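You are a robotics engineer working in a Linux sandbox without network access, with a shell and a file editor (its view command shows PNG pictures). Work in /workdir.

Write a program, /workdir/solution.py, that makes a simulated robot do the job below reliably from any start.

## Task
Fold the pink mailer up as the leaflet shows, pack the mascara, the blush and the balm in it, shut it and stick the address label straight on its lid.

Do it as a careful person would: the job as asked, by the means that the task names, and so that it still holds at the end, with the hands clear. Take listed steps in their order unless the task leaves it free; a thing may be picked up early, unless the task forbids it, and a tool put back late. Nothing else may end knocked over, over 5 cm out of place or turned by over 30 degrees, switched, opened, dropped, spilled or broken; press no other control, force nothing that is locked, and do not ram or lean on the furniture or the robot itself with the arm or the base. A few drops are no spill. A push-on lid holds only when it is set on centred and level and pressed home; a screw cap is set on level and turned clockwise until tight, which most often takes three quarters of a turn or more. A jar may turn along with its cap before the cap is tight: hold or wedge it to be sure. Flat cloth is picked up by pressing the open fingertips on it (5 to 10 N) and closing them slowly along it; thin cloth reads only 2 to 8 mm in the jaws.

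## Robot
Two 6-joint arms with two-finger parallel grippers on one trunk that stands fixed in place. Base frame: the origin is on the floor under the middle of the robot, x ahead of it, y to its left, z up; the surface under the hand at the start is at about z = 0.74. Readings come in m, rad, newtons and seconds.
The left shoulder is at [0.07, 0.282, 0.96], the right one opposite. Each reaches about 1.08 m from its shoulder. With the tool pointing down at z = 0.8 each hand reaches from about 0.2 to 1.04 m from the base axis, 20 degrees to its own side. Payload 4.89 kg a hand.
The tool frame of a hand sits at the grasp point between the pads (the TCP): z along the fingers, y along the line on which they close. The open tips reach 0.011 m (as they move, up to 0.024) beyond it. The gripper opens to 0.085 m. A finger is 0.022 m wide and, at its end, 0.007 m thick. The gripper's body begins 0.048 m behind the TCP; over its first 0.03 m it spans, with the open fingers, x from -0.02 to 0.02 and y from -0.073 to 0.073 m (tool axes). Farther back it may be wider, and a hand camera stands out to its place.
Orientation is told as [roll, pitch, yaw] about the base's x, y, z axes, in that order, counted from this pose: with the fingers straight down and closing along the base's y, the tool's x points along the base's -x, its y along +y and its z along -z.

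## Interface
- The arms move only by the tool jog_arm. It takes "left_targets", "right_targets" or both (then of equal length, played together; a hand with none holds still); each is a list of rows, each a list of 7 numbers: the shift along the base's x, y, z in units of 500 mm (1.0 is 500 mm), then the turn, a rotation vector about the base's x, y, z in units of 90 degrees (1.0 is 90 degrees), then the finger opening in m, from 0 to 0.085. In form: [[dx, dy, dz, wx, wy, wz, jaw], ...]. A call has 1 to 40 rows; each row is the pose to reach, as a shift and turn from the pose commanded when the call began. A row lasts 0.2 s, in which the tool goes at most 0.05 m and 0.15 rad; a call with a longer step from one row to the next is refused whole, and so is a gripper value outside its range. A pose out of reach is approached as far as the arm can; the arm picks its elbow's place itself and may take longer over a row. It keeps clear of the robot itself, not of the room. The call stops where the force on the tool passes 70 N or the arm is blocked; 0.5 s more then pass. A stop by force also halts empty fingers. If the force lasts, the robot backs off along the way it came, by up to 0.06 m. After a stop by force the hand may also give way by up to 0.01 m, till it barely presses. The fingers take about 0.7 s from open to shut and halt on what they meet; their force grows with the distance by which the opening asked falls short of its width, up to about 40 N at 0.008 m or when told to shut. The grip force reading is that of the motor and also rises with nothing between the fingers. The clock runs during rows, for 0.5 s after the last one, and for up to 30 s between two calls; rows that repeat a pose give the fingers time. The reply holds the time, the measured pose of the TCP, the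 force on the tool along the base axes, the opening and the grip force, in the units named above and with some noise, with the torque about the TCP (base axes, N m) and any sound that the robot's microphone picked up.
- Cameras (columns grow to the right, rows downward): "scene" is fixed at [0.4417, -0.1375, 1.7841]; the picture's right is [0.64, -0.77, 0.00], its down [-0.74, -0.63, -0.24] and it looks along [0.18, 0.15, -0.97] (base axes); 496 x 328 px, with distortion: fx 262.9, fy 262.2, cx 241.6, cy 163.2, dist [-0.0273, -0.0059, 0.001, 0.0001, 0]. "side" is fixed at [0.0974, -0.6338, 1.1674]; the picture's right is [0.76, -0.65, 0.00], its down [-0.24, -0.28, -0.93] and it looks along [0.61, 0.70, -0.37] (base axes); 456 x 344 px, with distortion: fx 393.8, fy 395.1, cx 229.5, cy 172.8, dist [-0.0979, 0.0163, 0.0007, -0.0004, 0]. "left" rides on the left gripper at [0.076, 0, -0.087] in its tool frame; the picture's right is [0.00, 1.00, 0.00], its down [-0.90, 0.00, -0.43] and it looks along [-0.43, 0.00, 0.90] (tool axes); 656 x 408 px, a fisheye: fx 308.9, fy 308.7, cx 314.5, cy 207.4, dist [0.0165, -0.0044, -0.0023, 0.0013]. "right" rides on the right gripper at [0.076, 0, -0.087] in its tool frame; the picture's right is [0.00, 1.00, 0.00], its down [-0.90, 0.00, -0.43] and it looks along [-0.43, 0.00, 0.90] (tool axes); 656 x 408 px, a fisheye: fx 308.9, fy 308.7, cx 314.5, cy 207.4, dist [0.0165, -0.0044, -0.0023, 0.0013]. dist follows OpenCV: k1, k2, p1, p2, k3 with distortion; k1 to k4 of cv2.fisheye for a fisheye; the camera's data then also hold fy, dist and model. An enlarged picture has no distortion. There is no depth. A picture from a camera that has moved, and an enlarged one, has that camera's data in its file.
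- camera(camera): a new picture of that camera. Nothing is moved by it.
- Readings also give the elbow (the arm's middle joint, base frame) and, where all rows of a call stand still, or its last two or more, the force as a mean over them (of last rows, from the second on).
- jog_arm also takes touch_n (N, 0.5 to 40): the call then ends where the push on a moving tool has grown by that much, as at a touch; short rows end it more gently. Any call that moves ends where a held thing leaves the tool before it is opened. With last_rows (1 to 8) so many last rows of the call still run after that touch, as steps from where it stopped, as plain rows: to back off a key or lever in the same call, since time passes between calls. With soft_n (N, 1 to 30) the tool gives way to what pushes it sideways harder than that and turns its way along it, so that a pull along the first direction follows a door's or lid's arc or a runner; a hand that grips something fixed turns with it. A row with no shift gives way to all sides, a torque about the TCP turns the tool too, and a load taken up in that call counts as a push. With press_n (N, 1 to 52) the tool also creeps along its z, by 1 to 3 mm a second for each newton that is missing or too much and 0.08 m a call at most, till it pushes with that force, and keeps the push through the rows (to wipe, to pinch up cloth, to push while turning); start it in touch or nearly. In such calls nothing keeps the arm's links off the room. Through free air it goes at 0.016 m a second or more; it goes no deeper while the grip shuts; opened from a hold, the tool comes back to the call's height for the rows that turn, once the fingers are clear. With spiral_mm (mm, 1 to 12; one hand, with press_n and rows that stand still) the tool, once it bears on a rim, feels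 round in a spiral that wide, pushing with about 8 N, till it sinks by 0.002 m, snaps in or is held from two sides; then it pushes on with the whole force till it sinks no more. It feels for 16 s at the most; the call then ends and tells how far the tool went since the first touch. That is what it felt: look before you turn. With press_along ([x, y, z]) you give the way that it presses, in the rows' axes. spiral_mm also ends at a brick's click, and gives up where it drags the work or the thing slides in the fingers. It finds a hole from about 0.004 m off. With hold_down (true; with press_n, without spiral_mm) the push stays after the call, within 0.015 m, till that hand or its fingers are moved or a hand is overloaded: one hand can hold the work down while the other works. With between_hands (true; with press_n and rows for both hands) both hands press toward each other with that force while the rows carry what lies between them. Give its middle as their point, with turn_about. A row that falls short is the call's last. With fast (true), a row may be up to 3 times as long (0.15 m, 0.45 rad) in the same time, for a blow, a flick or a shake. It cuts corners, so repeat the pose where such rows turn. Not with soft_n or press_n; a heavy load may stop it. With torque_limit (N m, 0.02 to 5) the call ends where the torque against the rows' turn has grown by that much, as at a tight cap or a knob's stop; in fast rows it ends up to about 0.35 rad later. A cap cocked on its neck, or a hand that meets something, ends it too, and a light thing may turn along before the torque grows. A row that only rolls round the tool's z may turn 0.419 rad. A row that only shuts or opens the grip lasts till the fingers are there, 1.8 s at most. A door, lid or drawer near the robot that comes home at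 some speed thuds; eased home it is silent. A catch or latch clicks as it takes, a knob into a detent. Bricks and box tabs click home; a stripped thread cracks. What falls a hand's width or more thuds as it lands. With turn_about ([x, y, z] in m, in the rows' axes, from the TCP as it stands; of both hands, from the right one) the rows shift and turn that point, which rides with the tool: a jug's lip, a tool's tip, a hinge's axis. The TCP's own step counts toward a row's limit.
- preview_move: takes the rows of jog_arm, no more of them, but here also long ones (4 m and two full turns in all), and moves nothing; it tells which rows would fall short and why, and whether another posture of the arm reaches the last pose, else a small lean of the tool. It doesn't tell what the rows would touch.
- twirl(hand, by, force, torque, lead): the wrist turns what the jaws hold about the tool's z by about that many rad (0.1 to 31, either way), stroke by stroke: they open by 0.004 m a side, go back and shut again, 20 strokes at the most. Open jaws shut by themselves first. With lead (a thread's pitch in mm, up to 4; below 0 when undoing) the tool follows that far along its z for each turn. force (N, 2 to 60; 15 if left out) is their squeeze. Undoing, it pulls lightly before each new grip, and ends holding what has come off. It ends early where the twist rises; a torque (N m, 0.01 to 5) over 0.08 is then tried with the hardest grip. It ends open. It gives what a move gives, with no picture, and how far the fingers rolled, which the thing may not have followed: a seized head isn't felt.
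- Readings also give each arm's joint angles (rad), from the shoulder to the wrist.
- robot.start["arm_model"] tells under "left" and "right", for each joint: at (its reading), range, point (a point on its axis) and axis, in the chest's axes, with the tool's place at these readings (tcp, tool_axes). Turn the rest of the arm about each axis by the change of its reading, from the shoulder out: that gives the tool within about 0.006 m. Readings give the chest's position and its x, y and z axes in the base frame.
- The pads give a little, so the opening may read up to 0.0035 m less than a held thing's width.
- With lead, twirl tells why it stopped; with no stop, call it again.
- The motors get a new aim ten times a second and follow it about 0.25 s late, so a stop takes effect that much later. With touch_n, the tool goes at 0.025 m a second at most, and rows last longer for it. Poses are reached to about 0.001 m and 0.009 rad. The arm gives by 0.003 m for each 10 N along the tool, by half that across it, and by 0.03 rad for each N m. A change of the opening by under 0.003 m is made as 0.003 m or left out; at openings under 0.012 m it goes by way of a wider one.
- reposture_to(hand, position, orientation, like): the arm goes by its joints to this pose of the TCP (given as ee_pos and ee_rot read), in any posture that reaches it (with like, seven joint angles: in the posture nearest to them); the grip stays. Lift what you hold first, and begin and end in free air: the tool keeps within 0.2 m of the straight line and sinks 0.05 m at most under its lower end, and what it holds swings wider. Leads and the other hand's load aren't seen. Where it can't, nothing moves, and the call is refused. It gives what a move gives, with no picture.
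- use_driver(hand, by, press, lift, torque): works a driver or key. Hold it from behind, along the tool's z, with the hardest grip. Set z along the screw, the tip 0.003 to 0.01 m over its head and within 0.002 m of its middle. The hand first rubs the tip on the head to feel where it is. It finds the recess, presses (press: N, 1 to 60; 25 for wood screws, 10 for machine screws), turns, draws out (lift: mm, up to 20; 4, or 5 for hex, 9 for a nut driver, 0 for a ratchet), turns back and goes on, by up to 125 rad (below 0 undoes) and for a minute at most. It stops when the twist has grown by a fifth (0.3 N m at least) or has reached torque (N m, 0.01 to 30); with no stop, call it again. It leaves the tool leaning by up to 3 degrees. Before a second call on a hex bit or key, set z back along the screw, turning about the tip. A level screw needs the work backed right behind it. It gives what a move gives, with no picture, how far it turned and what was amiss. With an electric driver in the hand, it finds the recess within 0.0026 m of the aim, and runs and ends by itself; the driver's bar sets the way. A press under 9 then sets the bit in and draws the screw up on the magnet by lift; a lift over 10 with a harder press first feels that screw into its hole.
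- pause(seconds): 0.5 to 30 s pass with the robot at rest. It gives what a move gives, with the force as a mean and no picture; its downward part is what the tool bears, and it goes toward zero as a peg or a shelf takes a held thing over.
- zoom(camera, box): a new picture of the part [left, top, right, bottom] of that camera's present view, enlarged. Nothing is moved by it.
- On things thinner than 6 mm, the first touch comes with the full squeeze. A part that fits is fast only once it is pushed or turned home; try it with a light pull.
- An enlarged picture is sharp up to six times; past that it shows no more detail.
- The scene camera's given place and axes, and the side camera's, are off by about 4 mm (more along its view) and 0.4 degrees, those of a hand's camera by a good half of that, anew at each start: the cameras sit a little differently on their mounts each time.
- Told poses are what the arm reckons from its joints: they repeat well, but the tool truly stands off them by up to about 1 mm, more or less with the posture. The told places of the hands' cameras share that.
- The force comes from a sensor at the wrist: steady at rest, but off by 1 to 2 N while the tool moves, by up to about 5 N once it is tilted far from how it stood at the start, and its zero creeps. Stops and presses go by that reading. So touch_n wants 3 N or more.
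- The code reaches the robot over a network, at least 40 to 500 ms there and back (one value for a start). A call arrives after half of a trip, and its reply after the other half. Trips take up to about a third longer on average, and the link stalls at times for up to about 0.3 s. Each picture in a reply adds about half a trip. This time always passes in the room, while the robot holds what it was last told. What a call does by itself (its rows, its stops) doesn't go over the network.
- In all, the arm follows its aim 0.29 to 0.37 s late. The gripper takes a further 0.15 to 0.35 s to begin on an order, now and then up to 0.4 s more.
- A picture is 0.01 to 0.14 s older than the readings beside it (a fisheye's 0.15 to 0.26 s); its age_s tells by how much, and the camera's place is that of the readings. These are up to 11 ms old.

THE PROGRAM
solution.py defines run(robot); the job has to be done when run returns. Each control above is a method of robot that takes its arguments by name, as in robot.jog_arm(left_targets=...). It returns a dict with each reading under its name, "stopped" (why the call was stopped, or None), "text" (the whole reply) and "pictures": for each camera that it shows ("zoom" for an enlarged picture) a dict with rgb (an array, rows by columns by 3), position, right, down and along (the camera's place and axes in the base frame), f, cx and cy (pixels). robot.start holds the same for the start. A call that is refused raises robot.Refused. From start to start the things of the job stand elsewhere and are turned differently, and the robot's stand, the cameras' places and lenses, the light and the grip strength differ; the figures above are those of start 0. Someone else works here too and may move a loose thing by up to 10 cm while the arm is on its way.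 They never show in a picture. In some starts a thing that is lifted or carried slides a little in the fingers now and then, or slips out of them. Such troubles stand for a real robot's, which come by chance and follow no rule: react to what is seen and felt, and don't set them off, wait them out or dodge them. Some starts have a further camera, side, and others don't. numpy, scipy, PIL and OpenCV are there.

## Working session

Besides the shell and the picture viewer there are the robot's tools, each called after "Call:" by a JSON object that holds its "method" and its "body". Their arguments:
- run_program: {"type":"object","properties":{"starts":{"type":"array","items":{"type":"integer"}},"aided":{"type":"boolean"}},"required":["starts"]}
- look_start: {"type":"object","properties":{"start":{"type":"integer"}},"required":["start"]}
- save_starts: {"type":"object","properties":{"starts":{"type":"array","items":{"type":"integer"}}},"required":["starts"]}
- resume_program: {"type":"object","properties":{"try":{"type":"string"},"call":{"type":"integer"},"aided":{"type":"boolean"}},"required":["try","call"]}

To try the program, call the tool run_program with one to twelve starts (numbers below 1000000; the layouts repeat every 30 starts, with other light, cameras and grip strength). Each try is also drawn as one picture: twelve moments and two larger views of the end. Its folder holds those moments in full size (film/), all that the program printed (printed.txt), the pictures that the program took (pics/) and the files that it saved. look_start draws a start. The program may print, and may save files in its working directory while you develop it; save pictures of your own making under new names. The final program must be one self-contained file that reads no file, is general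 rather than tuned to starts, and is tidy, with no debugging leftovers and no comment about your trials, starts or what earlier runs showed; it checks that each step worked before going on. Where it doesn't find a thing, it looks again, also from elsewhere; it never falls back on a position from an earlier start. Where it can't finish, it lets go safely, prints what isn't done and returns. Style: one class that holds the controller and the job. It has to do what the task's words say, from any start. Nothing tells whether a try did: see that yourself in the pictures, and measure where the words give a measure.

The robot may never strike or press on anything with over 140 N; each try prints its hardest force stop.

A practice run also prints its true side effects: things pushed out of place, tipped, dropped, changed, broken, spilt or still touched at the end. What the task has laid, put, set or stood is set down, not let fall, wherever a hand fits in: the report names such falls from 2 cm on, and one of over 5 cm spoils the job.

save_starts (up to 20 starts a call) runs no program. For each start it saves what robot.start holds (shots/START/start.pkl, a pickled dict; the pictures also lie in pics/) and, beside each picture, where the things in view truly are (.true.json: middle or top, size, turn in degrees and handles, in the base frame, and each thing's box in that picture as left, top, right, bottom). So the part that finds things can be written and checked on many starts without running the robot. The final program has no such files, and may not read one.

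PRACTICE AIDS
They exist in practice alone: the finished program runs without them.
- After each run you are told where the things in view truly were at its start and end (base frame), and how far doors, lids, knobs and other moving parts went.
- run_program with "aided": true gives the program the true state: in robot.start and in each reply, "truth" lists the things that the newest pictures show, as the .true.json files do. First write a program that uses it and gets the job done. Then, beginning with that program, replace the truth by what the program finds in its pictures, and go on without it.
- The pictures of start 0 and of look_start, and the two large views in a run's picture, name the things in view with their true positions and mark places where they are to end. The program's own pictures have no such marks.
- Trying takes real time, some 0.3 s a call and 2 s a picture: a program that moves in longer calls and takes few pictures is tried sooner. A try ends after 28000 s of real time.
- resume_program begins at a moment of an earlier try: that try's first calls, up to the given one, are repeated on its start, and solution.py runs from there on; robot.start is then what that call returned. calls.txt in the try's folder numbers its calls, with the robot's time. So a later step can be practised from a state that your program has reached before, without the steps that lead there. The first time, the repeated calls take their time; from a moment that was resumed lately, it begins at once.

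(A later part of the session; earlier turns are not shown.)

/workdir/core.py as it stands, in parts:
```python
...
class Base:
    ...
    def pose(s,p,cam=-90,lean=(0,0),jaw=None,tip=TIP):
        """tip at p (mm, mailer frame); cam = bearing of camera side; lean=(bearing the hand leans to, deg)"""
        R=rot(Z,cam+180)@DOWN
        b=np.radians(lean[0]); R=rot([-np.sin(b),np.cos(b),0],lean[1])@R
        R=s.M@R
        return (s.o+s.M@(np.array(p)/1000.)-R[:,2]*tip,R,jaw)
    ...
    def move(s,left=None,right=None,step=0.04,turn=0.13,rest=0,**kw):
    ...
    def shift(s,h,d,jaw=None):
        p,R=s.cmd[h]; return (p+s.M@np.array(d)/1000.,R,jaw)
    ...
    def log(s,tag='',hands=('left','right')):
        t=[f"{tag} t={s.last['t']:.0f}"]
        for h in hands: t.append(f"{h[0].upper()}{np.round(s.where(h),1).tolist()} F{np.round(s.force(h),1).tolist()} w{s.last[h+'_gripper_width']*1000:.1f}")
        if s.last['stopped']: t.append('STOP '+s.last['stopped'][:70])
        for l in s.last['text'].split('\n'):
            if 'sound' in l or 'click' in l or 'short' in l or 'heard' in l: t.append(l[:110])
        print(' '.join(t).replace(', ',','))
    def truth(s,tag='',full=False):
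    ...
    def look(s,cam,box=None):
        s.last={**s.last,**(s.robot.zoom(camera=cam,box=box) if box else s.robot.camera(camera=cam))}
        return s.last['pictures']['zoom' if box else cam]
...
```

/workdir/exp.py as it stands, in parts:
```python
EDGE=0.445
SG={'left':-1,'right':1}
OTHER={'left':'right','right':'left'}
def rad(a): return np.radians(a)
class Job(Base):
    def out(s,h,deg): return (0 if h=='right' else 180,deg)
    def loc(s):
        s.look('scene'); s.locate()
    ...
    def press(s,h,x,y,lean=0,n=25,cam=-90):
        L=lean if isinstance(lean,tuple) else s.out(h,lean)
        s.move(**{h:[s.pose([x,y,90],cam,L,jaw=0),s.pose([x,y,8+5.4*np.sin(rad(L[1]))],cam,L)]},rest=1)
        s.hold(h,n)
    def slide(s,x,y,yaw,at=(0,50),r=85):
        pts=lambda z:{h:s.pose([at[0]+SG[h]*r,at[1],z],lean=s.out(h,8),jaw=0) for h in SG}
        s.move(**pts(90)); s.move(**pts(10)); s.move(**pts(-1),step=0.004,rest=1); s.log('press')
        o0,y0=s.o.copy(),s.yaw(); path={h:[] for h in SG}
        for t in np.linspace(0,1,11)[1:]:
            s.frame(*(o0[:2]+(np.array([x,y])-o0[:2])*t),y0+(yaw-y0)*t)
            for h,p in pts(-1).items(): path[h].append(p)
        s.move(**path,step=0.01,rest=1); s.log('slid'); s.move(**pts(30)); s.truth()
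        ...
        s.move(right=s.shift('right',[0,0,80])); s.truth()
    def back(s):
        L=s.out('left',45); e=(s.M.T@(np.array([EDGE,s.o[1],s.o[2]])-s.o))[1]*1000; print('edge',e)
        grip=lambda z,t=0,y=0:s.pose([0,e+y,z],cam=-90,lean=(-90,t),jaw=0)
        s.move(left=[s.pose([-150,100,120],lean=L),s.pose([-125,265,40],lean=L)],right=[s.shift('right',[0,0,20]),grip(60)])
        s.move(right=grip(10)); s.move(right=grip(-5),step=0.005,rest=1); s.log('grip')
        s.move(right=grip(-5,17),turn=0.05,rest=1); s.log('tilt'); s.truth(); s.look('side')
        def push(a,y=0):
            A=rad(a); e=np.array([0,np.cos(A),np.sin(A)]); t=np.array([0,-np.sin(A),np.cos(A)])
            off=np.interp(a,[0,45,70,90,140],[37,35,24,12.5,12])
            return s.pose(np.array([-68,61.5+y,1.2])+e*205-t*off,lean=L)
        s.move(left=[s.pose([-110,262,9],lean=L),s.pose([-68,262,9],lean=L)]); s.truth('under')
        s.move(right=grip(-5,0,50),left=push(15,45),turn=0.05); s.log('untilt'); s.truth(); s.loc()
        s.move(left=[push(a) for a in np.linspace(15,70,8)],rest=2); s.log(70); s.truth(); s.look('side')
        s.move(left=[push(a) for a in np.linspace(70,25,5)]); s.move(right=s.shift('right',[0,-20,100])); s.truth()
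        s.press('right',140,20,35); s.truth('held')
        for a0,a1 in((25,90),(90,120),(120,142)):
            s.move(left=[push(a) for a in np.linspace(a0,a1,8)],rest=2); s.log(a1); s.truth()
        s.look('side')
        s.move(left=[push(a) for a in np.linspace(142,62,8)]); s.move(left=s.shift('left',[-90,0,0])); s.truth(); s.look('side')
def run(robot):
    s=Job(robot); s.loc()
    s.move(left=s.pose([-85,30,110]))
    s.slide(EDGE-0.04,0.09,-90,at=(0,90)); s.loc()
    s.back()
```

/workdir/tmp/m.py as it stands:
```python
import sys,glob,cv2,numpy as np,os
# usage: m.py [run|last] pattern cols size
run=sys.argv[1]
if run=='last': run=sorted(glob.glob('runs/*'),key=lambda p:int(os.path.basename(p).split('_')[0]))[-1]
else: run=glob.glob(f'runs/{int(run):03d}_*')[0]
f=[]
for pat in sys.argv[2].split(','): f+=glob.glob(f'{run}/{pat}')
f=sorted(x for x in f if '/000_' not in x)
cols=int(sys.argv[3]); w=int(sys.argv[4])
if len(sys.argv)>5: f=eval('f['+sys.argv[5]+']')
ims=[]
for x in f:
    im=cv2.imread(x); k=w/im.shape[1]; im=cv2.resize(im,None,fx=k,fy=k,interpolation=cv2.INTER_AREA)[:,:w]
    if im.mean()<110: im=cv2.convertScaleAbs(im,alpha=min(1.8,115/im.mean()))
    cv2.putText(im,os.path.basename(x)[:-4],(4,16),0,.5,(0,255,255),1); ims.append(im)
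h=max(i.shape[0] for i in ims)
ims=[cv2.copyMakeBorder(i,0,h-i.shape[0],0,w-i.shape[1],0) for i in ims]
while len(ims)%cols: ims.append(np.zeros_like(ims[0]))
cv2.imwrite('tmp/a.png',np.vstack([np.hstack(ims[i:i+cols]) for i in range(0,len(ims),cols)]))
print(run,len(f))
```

Call:
{"method": "resume_program", "body": {"try": "023_start0", "call": 21, "aided": true}}

```text
start 0: the program ran to its end; ended at 91 s after 29 calls; force stops 0; side effects: gv box right side is still touched; picture: runs/024_start0/film.png
truly, at the start (base frame, m): pink mailer middle [0.607, 0.121, 0.741], turned -96.0 degrees; mascara middle [0.802, 0.377, 0.749], turned -144.0 degrees; pink mailer inside top [0.611, 0.12, 0.743], turned -96.0 degrees; blush middle [0.52, 0.375, 0.748], turned -165.0 degrees; balm middle [0.535, -0.276, 0.748], turned 145.0 degrees; address label middle [0.731, -0.249, 0.815], turned -53.0 degrees; pink mailer left inner wall middle [0.629, 0.324, 0.741], turned to 0.0 degrees (shut 90.0, open 0.0); pink mailer left wall top middle [0.626, 0.29, 0.741], turned to 0.0 degrees (shut 90.0, open 0.0); pink mailer left back ear middle [0.712, 0.237, 0.741], turned to 0.0 degrees (shut 90.0, open 0.0); pink mailer left outer wall middle [0.622, 0.255, 0.741], turned to 0.0 degrees (shut 90.0, open 0.0); pink mailer right inner wall middle [0.585, -0.082, 0.741], turned to 0.0 degrees (shut 90.0, open 0.0); pink mailer right wall top middle [0.589, -0.048, 0.741], turned to 0.0 degrees (shut 90.0, open 0.0); label feeder middle [0.759, -0.229, 0.777], turned -53.0 degrees; pink mailer left lid wing middle [0.804, 0.215, 0.741], turned to 0.0 degrees (shut 90.0, open 0.0); pink mailer right outer wall middle [0.592, -0.013, 0.741], turned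 to 0.0 degrees (shut 90.0, open 0.0); pink mailer left front ear middle [0.53, 0.257, 0.741], turned to -0.0 degrees (shut 90.0, open 0.0)
truly, at the end (base frame, m): pink mailer middle [0.445, 0.094, 0.741], turned -96.0 degrees; mascara middle [0.802, 0.377, 0.749], turned -144.0 degrees; pink mailer inside top [0.449, 0.094, 0.743], turned -96.0 degrees; blush middle [0.52, 0.375, 0.748], turned -165.0 degrees; balm middle [0.535, -0.276, 0.748], turned 145.0 degrees; address label middle [0.731, -0.249, 0.815], turned -53.0 degrees; pink mailer right wall top middle [0.426, -0.075, 0.741], turned to 0.6 degrees (shut 90.0, open 0.0); pink mailer right outer wall middle [0.43, -0.04, 0.741], turned to -0.1 degrees (shut 90.0, open 0.0); pink mailer right inner wall middle [0.423, -0.109, 0.742], turned to -0.0 degrees (shut 90.0, open 0.0); pink mailer right back ear middle [0.522, -0.042, 0.742], turned to 0.1 degrees (shut 90.0, open 0.0); pink mailer right front ear middle [0.358, -0.024, 0.769], turned to -1.2 degrees (shut 90.0, open 0.0); pink mailer right lid wing middle [0.617, -0.04, 0.742], turned to 0.1 degrees (shut 90.0, open 0.0); pink mailer back wall middle [0.537, 0.084, 0.742], turned to -0.1 degrees (shut 90.0, open 0.0); pink mailer front wall middle [0.372, 0.102, 0.77], turned to 68.2 degrees (shut 90.0, open 0.0); pink mailer left lid wing middle [0.641, 0.189, 0.742], turned to 0.1 degrees (shut 90.0, open 0.0); pink mailer left back ear middle [0.549, 0.211, 0.742], turned to 0.1 degrees (shut 90.0, open 0.0)
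truly, parts that move: pink mailer left inner wall turns from 90 (shut) to 0 (open) degrees: 0 at the start, 0 to 0 on the way, -0 at the end; pink mailer left wall top turns from 90 (shut) to 0 (open) degrees: 0 at the start, 0 to 0 on the way, -0 at the end; pink mailer left back ear turns from 90 (shut) to 0 (open) degrees: 0 at the start, 0 to 0.1 on the way, 0.1 at the end; pink mailer left outer wall turns from 90 (shut) to 0 (open) degrees: 0 at the start, 0 to 0.1 on the way, 0 at the end; pink mailer right inner wall turns from 90 (shut) to 0 (open) degrees: 0 at the start, 0 to 0 on the way, -0 at the end; pink mailer right wall top turns from 90 (shut) to 0 (open) degrees: 0 at the start, 0 to 0.6 on the way, 0.6 at the end; pink mailer left lid wing turns from 90 (shut) to 0 (open) degrees: 0 at the start, 0 to 0.1 on the way, 0.1 at the end; pink mailer right outer wall turns from 90 (shut) to 0 (open) degrees: 0 at the start, -0.1 to 0.1 on the way, -0.1 at the end
press t=48 L[-85.1,90.0,2.9] F[-1.3,-1.9,9.4] w0.0 R[84.9,90.1,2.6] F[1.3,-2.7,9.0] w0.0
slid t=53 L[-85.2,92.4,2.9] F[-1.6,2.8,8.4] w0.0 R[85.0,92.8,2.6] F[0.9,3.5,8.2] w0.0
     M[0.414, 0.091, 0.741] -91.0 tilt0
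edge 30.99527854984816
grip t=59 L[-125.2,264.9,40.6] F[-1.3,-0.0,-1.9] w0.0 R[-0.8,31.6,2.3] F[4.2,-4.3,19.8] w0.0
tilt t=62 L[-125.2,264.9,40.6] F[-1.2,-0.0,-2.2] w0.0 R[-0.7,31.0,1.5] F[1.8,-2.4,14.5] w0.0
     M[0.415, 0.091, 0.731] -91.0 tilt18 Fwall=69 LFear=-1
    under M[0.413, 0.092, 0.73] -92.0 tilt18 Fwall=69 LFear=-1
untilt t=65 L[-67.9,313.8,20.0] F[-1.3,-0.2,-1.9] w0.0 R[-1.5,80.4,2.5] F[1.5,-7.5,16.9] w0.0
     M[0.444, 0.094, 0.741] -96.0 tilt0 Fwall=68 LFear=-1
70 t=68 L[-68.0,153.8,186.3] F[-1.1,0.5,-1.9] w0.0 R[-2.5,50.7,2.4] F[2.4,-6.2,16.9] w0.0
     M[0.444, 0.094, 0.742] -96.0 tilt0 Fwall=68 LFear=-1
     M[0.444, 0.094, 0.741] -96.0 tilt0 Fwall=68 LFear=-1
    held M[0.444, 0.094, 0.741] -96.0 tilt0 RWtop=1 RFear=-1
90 t=79 L[-68.5,73.8,207.1] F[-1.3,0.6,-2.1] w0.0 R[139.7,20.2,3.8] F[-1.2,-4.6,25.6] w0.0
     M[0.445, 0.094, 0.741] -96.0 tilt0 RWtop=1 RFear=-1 Fwall=68
120 t=82 L[-68.3,-30.6,185.2] F[-1.2,0.5,-1.9] w0.0 R[139.7,20.2,3.8] F[-1.1,-4.4,25.2] w0.0
     M[0.445, 0.094, 0.741] -96.0 tilt0 RWtop=1 RFear=-1 Fwall=68 LFear=-1
142 t=85 L[-67.9,-93.0,138.0] F[-1.5,0.1,-1.8] w0.0 R[139.7,20.3,3.8] F[-1.0,-4.3,25.6] w0.0
     M[0.445, 0.094, 0.741] -96.0 tilt0 RWtop=1 RFear=-1 LFear=-1 Fwall=68
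     M[0.445, 0.094, 0.741] -96.0 tilt0 RWtop=1 RFear=-1 Fwall=68
```

```bash
cd /workdir
python - <<'E'
s=open('exp.py').read()
a=s.index("    def back(s):"); b=s.index("def run(")
s=s[:a]+'''    def back(s):
        L=s.out('left',55); e=(s.M.T@(np.array([EDGE,s.o[1],s.o[2]])-s.o))[1]*1000; print('edge',e)
        grip=lambda z,t=0,y=0:s.pose([0,e+y,z],cam=-90,lean=(-90,t),jaw=0)
        s.move(left=[s.pose([-150,100,140],cam=-45,lean=s.out('left',25)),s.pose([-135,255,60],0,L)],right=[s.shift('right',[0,0,20]),grip(60)])
        s.move(right=grip(10)); s.move(right=grip(-5),step=0.005,rest=1); s.log('grip')
        s.move(right=grip(-5,17),turn=0.05,rest=1); s.log('tilt'); s.truth()
        def push(a,y=0):
            A=rad(a); e=np.array([0,np.cos(A),np.sin(A)]); t=np.array([0,-np.sin(A),np.cos(A)])
            off=1.5+5.4*np.sin(A)+max(31*np.cos(A),-9*np.cos(A))
            return s.pose(np.array([-62,61.5+y,1.2])+e*202-t*off,0,L)
        s.move(left=[s.pose([-120,255,22],0,L),s.pose([-62,255,22],0,L)]); s.truth('under'); s.look('side',[130,70,330,220])
        s.move(right=[grip(-5,10),grip(30,10)],turn=0.05,step=0.01); s.log('let go'); s.truth()
        s.move(right=grip(30,10,40)); s.move(right=grip(-5,0,40),step=0.008,rest=1); s.log('held');s.truth(); s.loc()
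        s.move(left=[push(a) for a in np.linspace(20,70,8)],rest=2); s.log(70); s.truth(); s.look('side')
        s.move(left=[push(a) for a in np.linspace(70,25,5)]); s.move(right=s.shift('right',[0,-20,100])); s.truth()
        s.press('right',140,20,35); s.truth('held')
        for a0,a1 in((25,90),(90,120),(120,142)):
            s.move(left=[push(a) for a in np.linspace(a0,a1,8)],rest=2); s.log(a1); s.truth()
        s.look('side',[0,60,240,260])
        s.move(left=[push(a) for a in np.linspace(142,62,8)]); s.move(left=s.shift('left',[-90,0,0])); s.truth(); s.look('side')
def run(robot):
    s=Job(robot); s.loc()
    s.move(left=s.pose([-85,30,110]))
    s.slide(EDGE+0.004,0.09,-90,at=(0,70)); s.loc()
    s.back()
'''
open('exp.py','w').write(s)
E
cat core.py exp.py > solution.py
```

```text
(no output)
```

Call:
{"method": "resume_program", "body": {"try": "023_start0", "call": 21, "aided": true}}

```text
start 0: the program ran to its end; ended at 94 s after 31 calls; force stops 0; side effects: gv box right side is still touched; picture: runs/025_start0/film.png
truly, at the start (base frame, m): pink mailer middle [0.607, 0.121, 0.741], turned -96.0 degrees; mascara middle [0.802, 0.377, 0.749], turned -144.0 degrees; pink mailer inside top [0.611, 0.12, 0.743], turned -96.0 degrees; blush middle [0.52, 0.375, 0.748], turned -165.0 degrees; balm middle [0.535, -0.276, 0.748], turned 145.0 degrees; address label middle [0.731, -0.249, 0.815], turned -53.0 degrees; pink mailer left inner wall middle [0.629, 0.324, 0.741], turned to 0.0 degrees (shut 90.0, open 0.0); pink mailer left wall top middle [0.626, 0.29, 0.741], turned to 0.0 degrees (shut 90.0, open 0.0); pink mailer left back ear middle [0.712, 0.237, 0.741], turned to 0.0 degrees (shut 90.0, open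 0.0); pink mailer left outer wall middle [0.622, 0.255, 0.741], turned to 0.0 degrees (shut 90.0, open 0.0); pink mailer right inner wall middle [0.585, -0.082, 0.741], turned to 0.0 degrees (shut 90.0, open 0.0); pink mailer right wall top middle [0.589, -0.048, 0.741], turned to 0.0 degrees (shut 90.0, open 0.0); label feeder middle [0.759, -0.229, 0.777], turned -53.0 degrees; pink mailer left lid wing middle [0.804, 0.215, 0.741], turned to 0.0 degrees (shut 90.0, open 0.0); pink mailer right outer wall middle [0.592, -0.013, 0.741], turned to 0.0 degrees (shut 90.0, open 0.0); pink mailer left front ear middle [0.53, 0.257, 0.741], turned to -0.0 degrees (shut 90.0, open 0.0)
truly, at the end (base frame, m): pink mailer middle [0.447, 0.085, 0.741], turned -96.0 degrees; mascara middle [0.802, 0.377, 0.749], turned -144.0 degrees; pink mailer inside top [0.451, 0.085, 0.743], turned -96.0 degrees; blush middle [0.52, 0.375, 0.748], turned -165.0 degrees; balm middle [0.535, -0.276, 0.748], turned 145.0 degrees; address label middle [0.731, -0.249, 0.815], turned -53.0 degrees; pink mailer right wall top middle [0.428, -0.083, 0.741], turned to 0.5 degrees (shut 90.0, open 0.0); pink mailer right outer wall middle [0.432, -0.049, 0.741], turned to -0.1 degrees (shut 90.0, open 0.0); pink mailer right inner wall middle [0.424, -0.118, 0.742], turned to 0.1 degrees (shut 90.0, open 0.0); pink mailer right back ear middle [0.524, -0.052, 0.742], turned to 0.0 degrees (shut 90.0, open 0.0); pink mailer right front ear middle [0.36, -0.033, 0.769], turned to -1.3 degrees (shut 90.0, open 0.0); pink mailer right lid wing middle [0.618, -0.05, 0.742], turned to 0.0 degrees (shut 90.0, open 0.0); pink mailer back wall middle [0.539, 0.075, 0.742], turned to -0.1 degrees (shut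 90.0, open 0.0); pink mailer front wall middle [0.375, 0.093, 0.771], turned to 68.9 degrees (shut 90.0, open 0.0); pink mailer left lid wing middle [0.644, 0.179, 0.742], turned to 1.0 degrees (shut 90.0, open 0.0); pink mailer left back ear middle [0.552, 0.202, 0.742], turned to 0.2 degrees (shut 90.0, open 0.0)
truly, parts that move: pink mailer left inner wall turns from 90 (shut) to 0 (open) degrees: 0 at the start, 0 to 0 on the way, -0 at the end; pink mailer left wall top turns from 90 (shut) to 0 (open) degrees: 0 at the start, 0 to 0 on the way, 0 at the end; pink mailer left back ear turns from 90 (shut) to 0 (open) degrees: 0 at the start, 0 to 0.2 on the way, 0.2 at the end; pink mailer left outer wall turns from 90 (shut) to 0 (open) degrees: 0 at the start, 0 to 0.4 on the way, 0.4 at the end; pink mailer right inner wall turns from 90 (shut) to 0 (open) degrees: 0 at the start, 0 to 0.1 on the way, 0.1 at the end; pink mailer right wall top turns from 90 (shut) to 0 (open) degrees: 0 at the start, 0 to 0.5 on the way, 0.5 at the end; pink mailer left lid wing turns from 90 (shut) to 0 (open) degrees: 0 at the start, 0 to 1 on the way, 1 at the end; pink mailer right outer wall turns from 90 (shut) to 0 (open) degrees: 0 at the start, -0.1 to 0.1 on the way, -0.1 at the end
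press t=48 L[-85.1,70.0,3.1] F[-1.3,-1.3,9.9] w0.0 R[84.8,70.7,2.7] F[1.5,-2.7,9.4] w0.0
slid t=53 L[-85.5,72.3,3.0] F[-2.5,2.9,8.1] w0.0 R[85.0,72.8,2.8] F[1.2,3.7,9.4] w0.0
     M[0.459, 0.091, 0.742] -90.0 tilt0
edge -14.000000000000012
grip t=60 L[-134.9,254.8,60.4] F[-1.1,0.1,-2.0] w0.0 R[-0.6,-13.5,2.4] F[4.1,-4.5,19.4] w0.0
tilt t=62 L[-134.9,254.8,60.3] F[-1.1,-0.1,-2.0] w0.0 R[-0.6,-14.1,1.3] F[4.3,-4.2,15.1] w0.0
     M[0.459, 0.091, 0.745] -90.0 tilt17 Fwall=69 LFear=-1 RFear=-1
    under M[0.447, 0.085, 0.741] -96.0 tilt17 Fwall=69 LLwing=1 Bwall=-2 LFear=-1 RFear=-1
let go t=66 L[-62.4,255.1,22.2] F[-1.3,0.6,-1.9] w0.0 R[-0.2,-13.8,29.6] F[0.3,-0.8,-1.0] w0.0
     M[0.447, 0.085, 0.741] -96.0 tilt0 Fwall=69 LLwing=1 Bwall=-1 LFear=-1 RFear=-1
held t=69 L[-62.4,255.0,22.5] F[-1.2,0.6,-2.1] w0.0 R[-0.1,26.4,2.5] F[4.2,-4.7,19.2] w0.0
     M[0.447, 0.085, 0.741] -96.0 tilt0 LLwing=1 Fwall=69 LFear=-1
70 t=72 L[-61.8,145.9,185.9] F[-1.3,0.5,-2.3] w0.0 R[-10.1,37.5,2.5] F[4.3,-3.9,19.2] w0.0
     M[0.447, 0.085, 0.741] -96.0 tilt0 Fwall=69 LFear=-1 RFear=-1
     M[0.447, 0.085, 0.741] -96.0 tilt0 LLwing=1 Fwall=69 LFear=-1 RFear=-1
    held M[0.447, 0.085, 0.741] -96.0 tilt0 RFear=-1 LLwing=1
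90 t=83 L[-62.1,68.2,203.6] F[-1.6,0.4,-2.2] w0.0 R[140.1,20.2,4.0] F[0.3,-4.1,24.6] w0.0
     M[0.447, 0.085, 0.741] -96.0 tilt0 RFear=-1 Fwall=69
120 t=86 L[-62.2,-30.2,181.7] F[-1.7,0.0,-2.0] w0.0 R[140.1,20.2,4.0] F[-0.2,-4.0,24.7] w0.0
     M[0.447, 0.085, 0.741] -96.0 tilt0 RFear=-1 LFear=-1 Fwall=69
142 t=89 L[-62.2,-90.9,135.5] F[-1.2,0.5,-1.9] w0.0 R[140.0,20.3,4.0] F[-0.1,-3.8,24.9] w0.0
     M[0.447, 0.085, 0.741] -96.0 tilt0 RFear=-1 LFear=-1 Fwall=69
     M[0.447, 0.085, 0.741] -96.0 tilt0 RFear=-1 Fwall=69 LLwing=1
```

```bash
cd /workdir && python tmp/m.py last 'pics/*zoom.png' 2 656
```

```text
runs/025_start0 2
```

View /workdir/tmp/a.png

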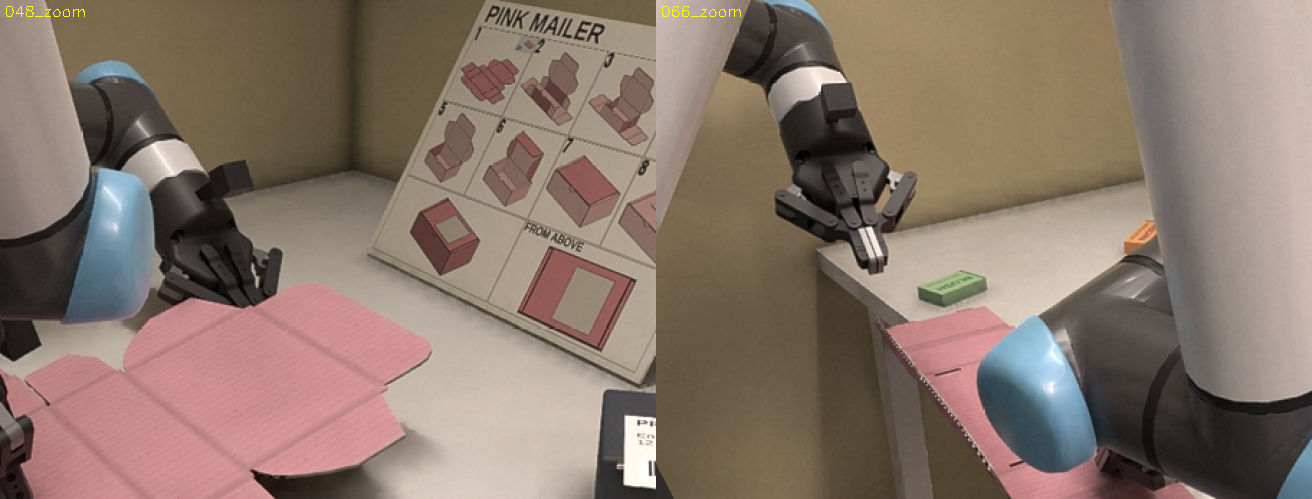

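```bash
cd /workdir
python - <<'E'
s=open('exp.py').read()
a=s.index("    def back(s):"); b=s.index("def run(")
s=s[:a]+'''    def back(s):
        L=s.out('left',52); e=(s.M.T@(np.array([EDGE,s.o[1],s.o[2]])-s.o))[1]*1000; print('edge',e)
        grip=lambda z,t=0,y=0,x=0:s.pose([x,e+y,z],cam=-90,lean=(-90,t),jaw=0)
        s.move(left=[s.pose([-150,100,140],cam=-45,lean=s.out('left',25)),s.pose([-185,190,50],0,L)],right=[s.shift('right',[0,0,20]),grip(60)])
        s.move(right=grip(10)); s.move(right=grip(-5),step=0.005,rest=1)
        s.move(right=grip(-5,22),turn=0.05,rest=1); s.log('tilt'); s.truth()
        def push(a,y=0):
            A=rad(a); e=np.array([0,np.cos(A),np.sin(A)]); t=np.array([0,-np.sin(A),np.cos(A)])
            off=1.5+13*np.sin(A)+max(31*np.cos(A),-9*np.cos(A))
            return s.pose(np.array([-122,61.5+y,1.2])+e*137-t*off,0,L)
        s.move(left=[s.pose([-170,192,13],0,L),s.pose([-122,192,13],0,L),push(20)]); s.truth('under'); s.look('side',[130,70,330,220])
        s.move(right=[grip(-5,10),grip(30,10)],turn=0.05,step=0.01); s.truth('let go')
        s.move(right=grip(30,15,40,-20)); s.move(right=grip(-3,15,40,-20),step=0.008,rest=1); s.log('held');s.truth(); s.loc()
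        s.move(left=[push(a) for a in np.linspace(20,98,10)],rest=2); s.log(95); s.truth(); s.look('side')
        s.move(left=[push(a) for a in np.linspace(95,40,5)]); s.move(left=s.shift('left',[-60,0,0]),right=s.shift('right',[0,-20,100])); s.truth()
        def push(a):
            A=rad(a); e=np.array([0,np.cos(A),np.sin(A)]); t=np.array([0,-np.sin(A),np.cos(A)]); c=np.array([20,61.5,1.2])
            le=np.interp(a,[40,80],[15,0]); g=rad(le); face=np.array([0,np.cos(g),-np.sin(g)])*11; down=-np.array([0,np.sin(g),np.cos(g)])
            return s.pose((c+e*240+down*22 if a<90 else c+e*218)-t*1.5+face,lean=(90,le))
        s.move(left=[s.pose([-190,230,240],-45,s.out('left',25)),s.pose([-20,280,240],lean=(90,15)),s.pose([20,290,150],lean=(90,15)),push(35)])
        s.press('right',135,20,35); s.truth('held')
        for a0,a1 in((35,90),(90,120),(120,142)):
            s.move(left=[push(a) for a in np.linspace(a0,a1,8)],rest=2); s.log(a1); s.truth()
        s.look('side',[0,60,240,260])
        s.move(left=[push(a) for a in np.linspace(142,62,8)]); s.move(left=s.shift('left',[0,0,70])); s.truth(); s.look('side')
'''+s[b:]
s=s.replace("""    s.move(left=s.pose([-85,30,110]))
    s.slide(EDGE+0.004,0.09,-90,at=(0,70)); s.loc()
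""","")
open('exp.py','w').write(s)
E
cat core.py exp.py > solution.py; grep -n camera runs/025_start0/calls.txt | head -8
```

```text
1:1 0.1 s camera
7:7 9.2 s camera
13:13 17.0 s camera
21:21 38.2 s camera
22:22 38.4 s camera
29:29 53.7 s camera
39:39 69.3 s camera
41:41 72.2 s camera
```

Call:
{"method": "resume_program", "body": {"try": "025_start0", "call": 29, "aided": true}}

```text
start 0: the program ran to its end; ended at 101 s after 25 calls; force stops 0; side effects: gv box right side is still touched; gv box right dust is still touched; picture: runs/026_start0/film.png
truly, at the start (base frame, m): pink mailer middle [0.607, 0.121, 0.741], turned -96.0 degrees; mascara middle [0.802, 0.377, 0.749], turned -144.0 degrees; pink mailer inside top [0.611, 0.12, 0.743], turned -96.0 degrees; blush middle [0.52, 0.375, 0.748], turned -165.0 degrees; balm middle [0.535, -0.276, 0.748], turned 145.0 degrees; address label middle [0.731, -0.249, 0.815], turned -53.0 degrees; pink mailer left inner wall middle [0.629, 0.324, 0.741], turned to 0.0 degrees (shut 90.0, open 0.0); pink mailer left wall top middle [0.626, 0.29, 0.741], turned to 0.0 degrees (shut 90.0, open 0.0); pink mailer left back ear middle [0.712, 0.237, 0.741], turned to 0.0 degrees (shut 90.0, open 0.0); pink mailer left outer wall middle [0.622, 0.255, 0.741], turned to 0.0 degrees (shut 90.0, open 0.0); pink mailer right inner wall middle [0.585, -0.082, 0.741], turned to 0.0 degrees (shut 90.0, open 0.0); pink mailer right wall top middle [0.589, -0.048, 0.741], turned to 0.0 degrees (shut 90.0, open 0.0); label feeder middle [0.759, -0.229, 0.777], turned -53.0 degrees; pink mailer left lid wing middle [0.804, 0.215, 0.741], turned to 0.0 degrees (shut 90.0, open 0.0); pink mailer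 right outer wall middle [0.592, -0.013, 0.741], turned to 0.0 degrees (shut 90.0, open 0.0); pink mailer left front ear middle [0.53, 0.257, 0.741], turned to -0.0 degrees (shut 90.0, open 0.0)
truly, at the end (base frame, m): pink mailer middle [0.458, 0.091, 0.741], turned -90.0 degrees; mascara middle [0.802, 0.377, 0.749], turned -144.0 degrees; pink mailer inside top [0.462, 0.091, 0.743], turned -90.0 degrees; blush middle [0.52, 0.375, 0.748], turned -165.0 degrees; balm middle [0.535, -0.276, 0.748], turned 145.0 degrees; address label middle [0.731, -0.249, 0.815], turned -53.0 degrees; pink mailer right back ear middle [0.503, -0.037, 0.767], turned to -1.4 degrees (shut 90.0, open 0.0); pink mailer right outer wall middle [0.457, -0.044, 0.741], turned to -0.0 degrees (shut 90.0, open 0.0); pink mailer right wall top middle [0.457, -0.079, 0.741], turned to 0.3 degrees (shut 90.0, open 0.0); pink mailer right inner wall middle [0.456, -0.113, 0.742], turned to -0.0 degrees (shut 90.0, open 0.0); pink mailer right lid wing middle [0.451, -0.024, 0.845], turned to -8.1 degrees (shut 90.0, open 0.0); pink mailer right front ear middle [0.384, -0.036, 0.77], turned to -1.3 degrees (shut 90.0, open 0.0); pink mailer back wall middle [0.502, 0.091, 0.768], turned to 122.4 degrees (shut 90.0, open 0.0); pink mailer lid middle [0.449, 0.091, 0.843], turned to 4.5 degrees (shut 90.0, open 0.0); pink mailer front wall middle [0.385, 0.091, 0.771], turned to 69.3 degrees (shut 90.0, open 0.0); pink mailer tuck flap middle [0.396, 0.091, 0.912], turned to 1.4 degrees (shut 90.0, open 0.0)
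truly, parts that move: pink mailer left inner wall turns from 90 (shut) to 0 (open) degrees: 0 at the start, 0 to 0 on the way, -0 at the end; pink mailer left wall top turns from 90 (shut) to 0 (open) degrees: 0 at the start, 0 to 0 on the way, -0 at the end; pink mailer left back ear turns from 90 (shut) to 0 (open) degrees: 0 at the start, 0 to 0 on the way, 0 at the end; pink mailer left outer wall turns from 90 (shut) to 0 (open) degrees: 0 at the start, 0 to 0.1 on the way, 0 at the end; pink mailer right inner wall turns from 90 (shut) to 0 (open) degrees: 0 at the start, 0 to 0 on the way, -0 at the end; pink mailer right wall top turns from 90 (shut) to 0 (open) degrees: 0 at the start, 0 to 0.3 on the way, 0.3 at the end; pink mailer left lid wing turns from 90 (shut) to 0 (open) degrees: 0 at the start, 0 to 36.4 on the way, 16.7 at the end; pink mailer right outer wall turns from 90 (shut) to 0 (open) degrees: 0 at the start, 0 to 0.1 on the way, -0 at the end
edge -14.000000000000012
tilt t=63 L[-185.3,190.4,50.5] F[-1.2,0.0,-2.2] w0.0 R[0.1,-14.1,1.2] F[3.6,-2.8,12.2] w0.0
     M[0.458, 0.091, 0.745] -90.0 tilt22 Fwall=69 RFear=-1 LFear=-1
    under M[0.458, 0.091, 0.745] -90.0 tilt22 Fwall=69 RFear=-1 LFear=-1
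    let go M[0.459, 0.091, 0.743] -90.0 tilt11 LLwing=3 Fwall=69 Bwall=1 RFear=-1 LFear=-1
held t=70 L[-121.9,202.3,15.4] F[-2.0,-0.2,-4.3] w0.0 R[-20.1,27.4,5.3] F[4.8,0.2,17.0] w0.0
     M[0.459, 0.091, 0.741] -90.0 tilt0 LLwing=13 Bwall=10 Fwall=69 LFear=-1 lid=5
95 t=74 L[-122.1,58.7,139.5] F[-3.1,2.3,-1.2] w0.0 R[-20.2,27.3,5.3] F[4.8,0.2,16.9] w0.0
     M[0.459, 0.091, 0.741] -90.0 tilt0 LLwing=36 Bwall=82 Fwall=69 lid=8 LFear=-1
     M[0.458, 0.091, 0.742] -90.0 tilt0 LLwing=17 Fwall=69 Bwall=34 LFear=-1 RFear=-1
    held M[0.458, 0.091, 0.742] -90.0 tilt0 RFear=-1 Bwall=34 Fwall=69
90 t=89 L[19.6,74.1,219.6] F[-0.1,1.1,0.1] w0.0 R[135.0,20.0,4.0] F[-0.7,-4.1,25.8] w0.0
     M[0.458, 0.091, 0.741] -90.0 tilt0 Tflap=2 RFear=-1 lid=8 Bwall=84 Fwall=69
120 t=92 L[19.7,-34.3,191.5] F[-0.3,2.0,0.4] w0.0 R[135.0,20.1,4.0] F[-0.4,-4.9,26.0] w0.0
     M[0.458, 0.091, 0.742] -90.0 tilt0 Tflap=4 RFear=-1 RLwing=-27 lid=13 Bwall=110 LLwing=17
142 t=94 L[19.9,-97.8,137.4] F[-0.1,0.2,1.3] w0.0 R[135.0,20.1,4.0] F[-0.6,-4.6,25.6] w0.0
     M[0.458, 0.091, 0.741] -90.0 tilt0 RBear=-12 Tflap=4 RLwing=-11 RFear=-1 lid=10 Fwall=69 Bwall=134
     M[0.458, 0.091, 0.741] -90.0 tilt0 RBear=-1 RLwing=-8 RFear=-1 Bwall=122 lid=4 Fwall=69 Tflap=1
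```

```bash
cd /workdir
python - <<'E'
s=open('exp.py').read()
s=s.replace("s.press('right',135,20,35)","s.press('right',158,12,42)")
a=s.index("        def push(a):\n            A=rad(a); e=np.array([0,np.cos(A),np.sin(A)]); t=np.array([0,-np.sin(A),np.cos(A)]); c=")
s=s[:a]+"    def back2(s):\n"+s[a:]
b=s.index("def run(")
s=s[:b]+'''    def touch(s,p,n,cam,lean):
        R=s.M.T@s.pose(p,cam,lean)[1]
        return s.pose(p-n*(1.5+11*abs(R[:,0]@n)+5.4*abs(R[:,1]@n)),cam,lean)
    def ear(s,h,sy,w):
        sx=SG[h]; w=rad(w); e=np.array([0,sy*np.cos(w),np.sin(w)]); t=np.array([0,-sy*np.sin(w),np.cos(w)]); L=s.out(h,40)
        def push(a,r=38):
            A=rad(a); d=sx*X*np.cos(A)+t*np.sin(A); n=-sx*X*np.sin(A)+t*np.cos(A)
            return s.touch(np.array([sx*99.5,sy*61.5,1.2])+e*36+d*r,n,-90,L)
        s.move(**{h:[s.pose([sx*200,sy*60,70],lean=L),s.pose([sx*185,sy*120,40],lean=L),push(-30)]})
        s.move(**{h:[push(a) for a in range(-10,141,10)]},rest=2); s.log('ear',[h]); s.truth()
        s.move(**{h:[push(a) for a in range(120,50,-20)]+[s.pose([sx*170,sy*45,60],lean=L)]}); s.truth()
def run(robot):
    s=Job(robot); s.loc()
    s.back2()
    s.move(left=s.pose([-100,0,260]),right=[s.shift('right',[0,0,30]),s.pose([200,0,90],lean=(0,40))])
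    for h in('right','left'):
        s.loc(); s.press(OTHER[h],-SG[h]*30,15,20)
        s.ear(h,-1,69); s.ear(h,1,65); s.look('side',[80,130,280,280])
        if h=='right': s.move(left=[s.shift('left',[0,0,90]),s.pose([-200,0,100],lean=(180,40))])
'''
open('exp.py','w').write(s)
E
cat core.py exp.py > solution.py; cat runs/026_start0/calls.txt | tail -14 | tr '\n' ';'
```

```text
41 73.6 s jog_arm;42 73.7 s camera;43 75.6 s jog_arm;44 77.0 s jog_arm;45 81.5 s jog_arm;46 84.0 s jog_arm;47 86.2 s jog_arm;48 88.9 s jog_arm;49 91.7 s jog_arm;50 94.4 s jog_arm;51 94.5 s zoom;52 98.3 s jog_arm;53 100.3 s jog_arm;54 100.5 s camera;
```

Call:
{"method": "resume_program", "body": {"try": "026_start0", "call": 44, "aided": true}}

```text
start 0: the program ran to its end; ended at 152 s after 33 calls; force stops 0; side effects: gv box is still touched; picture: runs/027_start0/film.png
truly, at the start (base frame, m): pink mailer middle [0.607, 0.121, 0.741], turned -96.0 degrees; mascara middle [0.802, 0.377, 0.749], turned -144.0 degrees; pink mailer inside top [0.611, 0.12, 0.743], turned -96.0 degrees; blush middle [0.52, 0.375, 0.748], turned -165.0 degrees; balm middle [0.535, -0.276, 0.748], turned 145.0 degrees; address label middle [0.731, -0.249, 0.815], turned -53.0 degrees; pink mailer left inner wall middle [0.629, 0.324, 0.741], turned to 0.0 degrees (shut 90.0, open 0.0); pink mailer left wall top middle [0.626, 0.29, 0.741], turned to 0.0 degrees (shut 90.0, open 0.0); pink mailer left back ear middle [0.712, 0.237, 0.741], turned to 0.0 degrees (shut 90.0, open 0.0); pink mailer left outer wall middle [0.622, 0.255, 0.741], turned to 0.0 degrees (shut 90.0, open 0.0); pink mailer right inner wall middle [0.585, -0.082, 0.741], turned to 0.0 degrees (shut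 90.0, open 0.0); pink mailer right wall top middle [0.589, -0.048, 0.741], turned to 0.0 degrees (shut 90.0, open 0.0); label feeder middle [0.759, -0.229, 0.777], turned -53.0 degrees; pink mailer left lid wing middle [0.804, 0.215, 0.741], turned to 0.0 degrees (shut 90.0, open 0.0); pink mailer right outer wall middle [0.592, -0.013, 0.741], turned to 0.0 degrees (shut 90.0, open 0.0); pink mailer left front ear middle [0.53, 0.257, 0.741], turned to -0.0 degrees (shut 90.0, open 0.0)
truly, at the end (base frame, m): pink mailer middle [0.459, 0.092, 0.741], turned -89.0 degrees; mascara middle [0.802, 0.377, 0.749], turned -144.0 degrees; pink mailer inside top [0.463, 0.092, 0.743], turned -89.0 degrees; blush middle [0.52, 0.375, 0.748], turned -165.0 degrees; balm middle [0.535, -0.276, 0.748], turned 145.0 degrees; address label middle [0.731, -0.249, 0.815], turned -53.0 degrees; pink mailer back wall middle [0.536, 0.094, 0.769], turned to 60.0 degrees (shut 90.0, open 0.0); pink mailer right back ear middle [0.516, -0.017, 0.78], turned to 68.1 degrees (shut 90.0, open 0.0); pink mailer left back ear middle [0.511, 0.203, 0.781], turned to 70.1 degrees (shut 90.0, open 0.0); pink mailer left wall top middle [0.455, 0.262, 0.742], turned to -0.0 degrees (shut 90.0, open 0.0); pink mailer left inner wall middle [0.454, 0.296, 0.742], turned to -0.0 degrees (shut 90.0, open 0.0); pink mailer right front ear middle [0.409, -0.017, 0.78], turned to 72.1 degrees (shut 90.0, open 0.0); pink mailer front wall middle [0.383, 0.09, 0.769], turned to 62.1 degrees (shut 90.0, open 0.0); pink mailer left outer wall middle [0.456, 0.227, 0.742], turned to 0.0 degrees (shut 90.0, open 0.0); pink mailer right outer wall middle [0.462, -0.043, 0.742], turned to 0.0 degrees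 (shut 90.0, open 0.0); pink mailer left lid wing middle [0.575, 0.21, 0.852], turned to 15.6 degrees (shut 90.0, open 0.0)
truly, parts that move: pink mailer left inner wall turns from 90 (shut) to 0 (open) degrees: 0 at the start, 0 to 0 on the way, -0 at the end; pink mailer left wall top turns from 90 (shut) to 0 (open) degrees: 0 at the start, 0 to 0 on the way, -0 at the end; pink mailer left back ear turns from 90 (shut) to 0 (open) degrees: 0 at the start, -0.7 to 135 on the way, 70.1 at the end; pink mailer left outer wall turns from 90 (shut) to 0 (open) degrees: 0 at the start, 0 to 0 on the way, 0 at the end; pink mailer right inner wall turns from 90 (shut) to 0 (open) degrees: 0 at the start, 0 to 0 on the way, 0 at the end; pink mailer right wall top turns from 90 (shut) to 0 (open) degrees: 0 at the start, 0 to 0 on the way, 0 at the end; pink mailer left lid wing turns from 90 (shut) to 0 (open) degrees: 0 at the start, 0 to 36.4 on the way, 15.6 at the end; pink mailer right outer wall turns from 90 (shut) to 0 (open) degrees: 0 at the start, 0 to 0 on the way, 0 at the end
    held M[0.457, 0.091, 0.742] -90.0 tilt0 RFear=-1 LLwing=17 Bwall=34
90 t=89 L[20.0,73.5,219.5] F[-0.8,1.1,-0.5] w0.0 R[157.9,12.0,5.2] F[-2.4,-4.2,24.3] w0.0
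     M[0.457, 0.091, 0.742] -90.0 tilt0 Tflap=2 RFear=-1 lid=8 LLwing=17 Bwall=84
120 t=92 L[19.9,-35.4,191.0] F[-0.4,0.7,0.5] w0.0 R[157.9,12.0,5.2] F[-2.2,-4.3,24.2] w0.0
     M[0.457, 0.091, 0.742] -90.0 tilt0 Tflap=2 RFear=-1 lid=8 LLwing=17 Bwall=114
142 t=94 L[19.8,-98.4,137.3] F[-0.3,0.1,1.2] w0.0 R[157.9,12.1,5.2] F[-2.5,-4.2,24.2] w0.0
     M[0.457, 0.091, 0.742] -90.0 tilt0 Tflap=2 RBear=-1 RFear=-1 lid=10 Fwall=69 LLwing=17
     M[0.457, 0.091, 0.742] -90.0 tilt0 RBear=-1 RFear=-1 Tflap=2 Bwall=66 lid=1 Fwall=69
ear t=117 R[77.3,-43.2,46.2] F[-0.2,0.4,0.5] w0.0
     M[0.457, 0.091, 0.741] -90.0 tilt0 RFear=136 Bwall=66 Fwall=66 LBear=-1 LFear=-1 RBear=-1
     M[0.457, 0.091, 0.741] -90.0 tilt0 Bwall=66 RFear=72 Fwall=64 LBear=-1 LFear=-1
ear t=125 R[77.0,47.0,47.4] F[-0.1,0.3,0.8] w0.0
     M[0.459, 0.092, 0.741] -88.0 tilt0 RBear=132 Bwall=64 Fwall=64 RFear=72 LBear=-1 LFear=-1
     M[0.459, 0.092, 0.741] -88.0 tilt0 Bwall=62 RBear=68 Fwall=64 LBear=-1 RFear=72
ear t=141 L[-77.4,-44.2,46.5] F[-2.5,0.8,-1.4] w0.0
     M[0.459, 0.092, 0.741] -88.0 tilt0 LFear=139 Bwall=62 RBear=68 RFear=72 Fwall=65 LBear=-1
     M[0.459, 0.092, 0.741] -88.0 tilt0 Bwall=62 RBear=68 LFear=72 RFear=72 Fwall=62
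ear t=150 L[-77.2,46.7,47.6] F[-2.3,-0.0,-1.5] w0.0
     M[0.459, 0.092, 0.741] -89.0 tilt0 LBear=135 Bwall=63 RBear=68 LLwing=16 RFear=72 Fwall=62 LFear=72
     M[0.459, 0.092, 0.741] -89.0 tilt0 Bwall=60 RBear=68 LBear=70 RFear=72 Fwall=62 LLwing=16
```

```bash
cd /workdir && python tmp/m.py last 'pics/*zoom.png' 2 656 1:
```

```text
runs/027_start0 2
```

View /workdir/tmp/a.png

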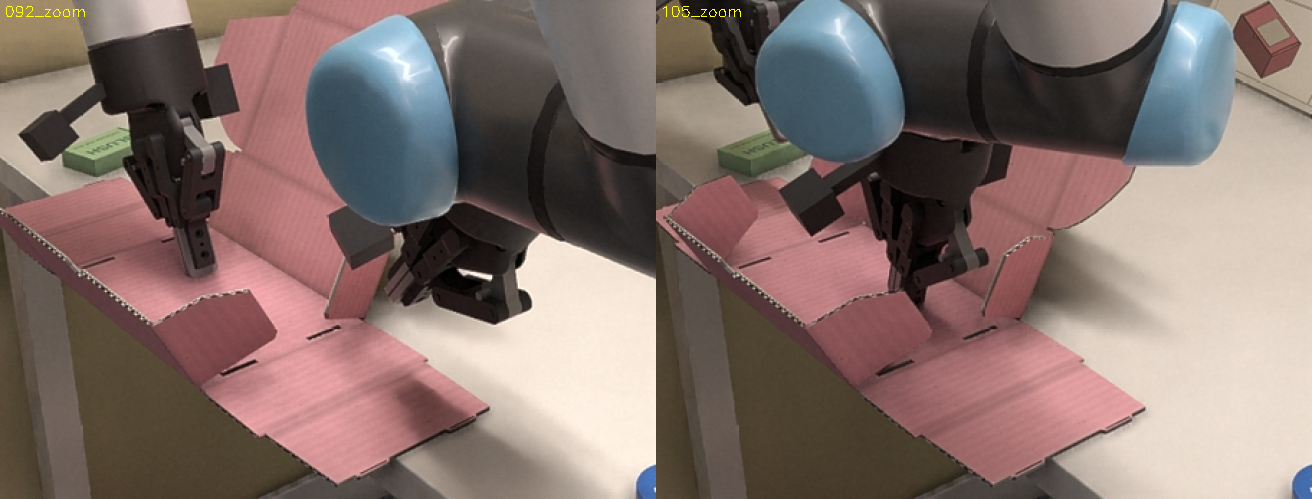

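```bash
cd /workdir
python - <<'E'
s=open('exp.py').read()
b=s.index("def run(")
s=s[:b]+'''    def side(s,h):
        sx=SG[h]; V=lambda x,y,z:np.array([sx*x,y,z])
        def lift(a,y=-42):
            A=rad(a); le=np.interp(a,[10,75],[45,10]); g=rad(le)
            edge=np.array([103+134*np.cos(A)+1.5*np.sin(A),1.2+134*np.sin(A)-1.5*np.cos(A)])
            p=edge-28*np.array([np.sin(g),np.cos(g)])+13*np.array([np.cos(g),-np.sin(g)])
            return s.pose(V(p[0],np.interp(a,[20,60],[y,-15]),p[1]),lean=s.out(h,le),jaw=0)
        s.move(**{h:[s.pose(V(200,-45,110),lean=s.out(h,45)),s.pose(V(280,-45,40),lean=s.out(h,45)),s.pose(V(270,-45,-40),lean=s.out(h,45)),lift(-8)]})
        s.move(**{h:[lift(a) for a in range(0,46,5)]},rest=1); s.log('45',[h]); s.truth()
        s.move(**{h:[lift(a) for a in range(50,76,5)]},rest=1); s.log('75',[h]); s.truth(); s.look('side',[100,130,300,280])
        def roll(b,d=48,jaw=70):
            B=rad(b); c=np.array([103-6.5*np.sin(B/2),64.7+6.5*np.cos(B/2)])+d*np.array([-np.sin(B),np.cos(B)])+1.5*np.array([np.cos(B),np.sin(B)])
            return s.pose(V(c[0]+jaw/2+np.interp(b,[80,100],[5.4,0]),-15,c[1]),jaw=jaw/1000,tip=.0162)
        s.move(**{h:s.pose(V(150,-15,122),jaw=0.07,tip=.0162)},rest=4); s.log('open',[h]); s.truth()
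        for b0,b1 in((0,45),(45,90),(90,115),(115,135)):
            s.move(**{h:[roll(b) for b in np.linspace(b0,b1,6)]},rest=1); s.log(b1,[h]); s.look('side',[100,130,300,280]); s.truth()
        for j in(50,30,18,11):
            s.move(**{h:s.pose(V(99.7,-15,31),jaw=j/1000,tip=.0162)},rest=3); s.log(j,[h]); print('   grip',s.last[h+'_grasp_force']); s.truth()
        s.look('side',[100,130,300,280])
        s.move(**{h:s.shift(h,[0,0,0],0.04)},rest=3); s.truth()
        s.move(**{h:s.shift(h,[0,0,80])}); s.look('side',[100,130,300,280]); s.truth()
def run(robot):
    s=Job(robot); s.loc()
    s.move(right=[s.shift('right',[0,0,90]),s.pose([200,-30,120],lean=(0,40))])
    s.press('left',-45,15,25)
    s.side('right')
'''
open('exp.py','w').write(s)
E
cat core.py exp.py > solution.py; cat runs/027_start0/calls.txt | tail -2 | tr '\n' ';'
```

```text
76 151.8 s jog_arm;77 151.9 s zoom;
```

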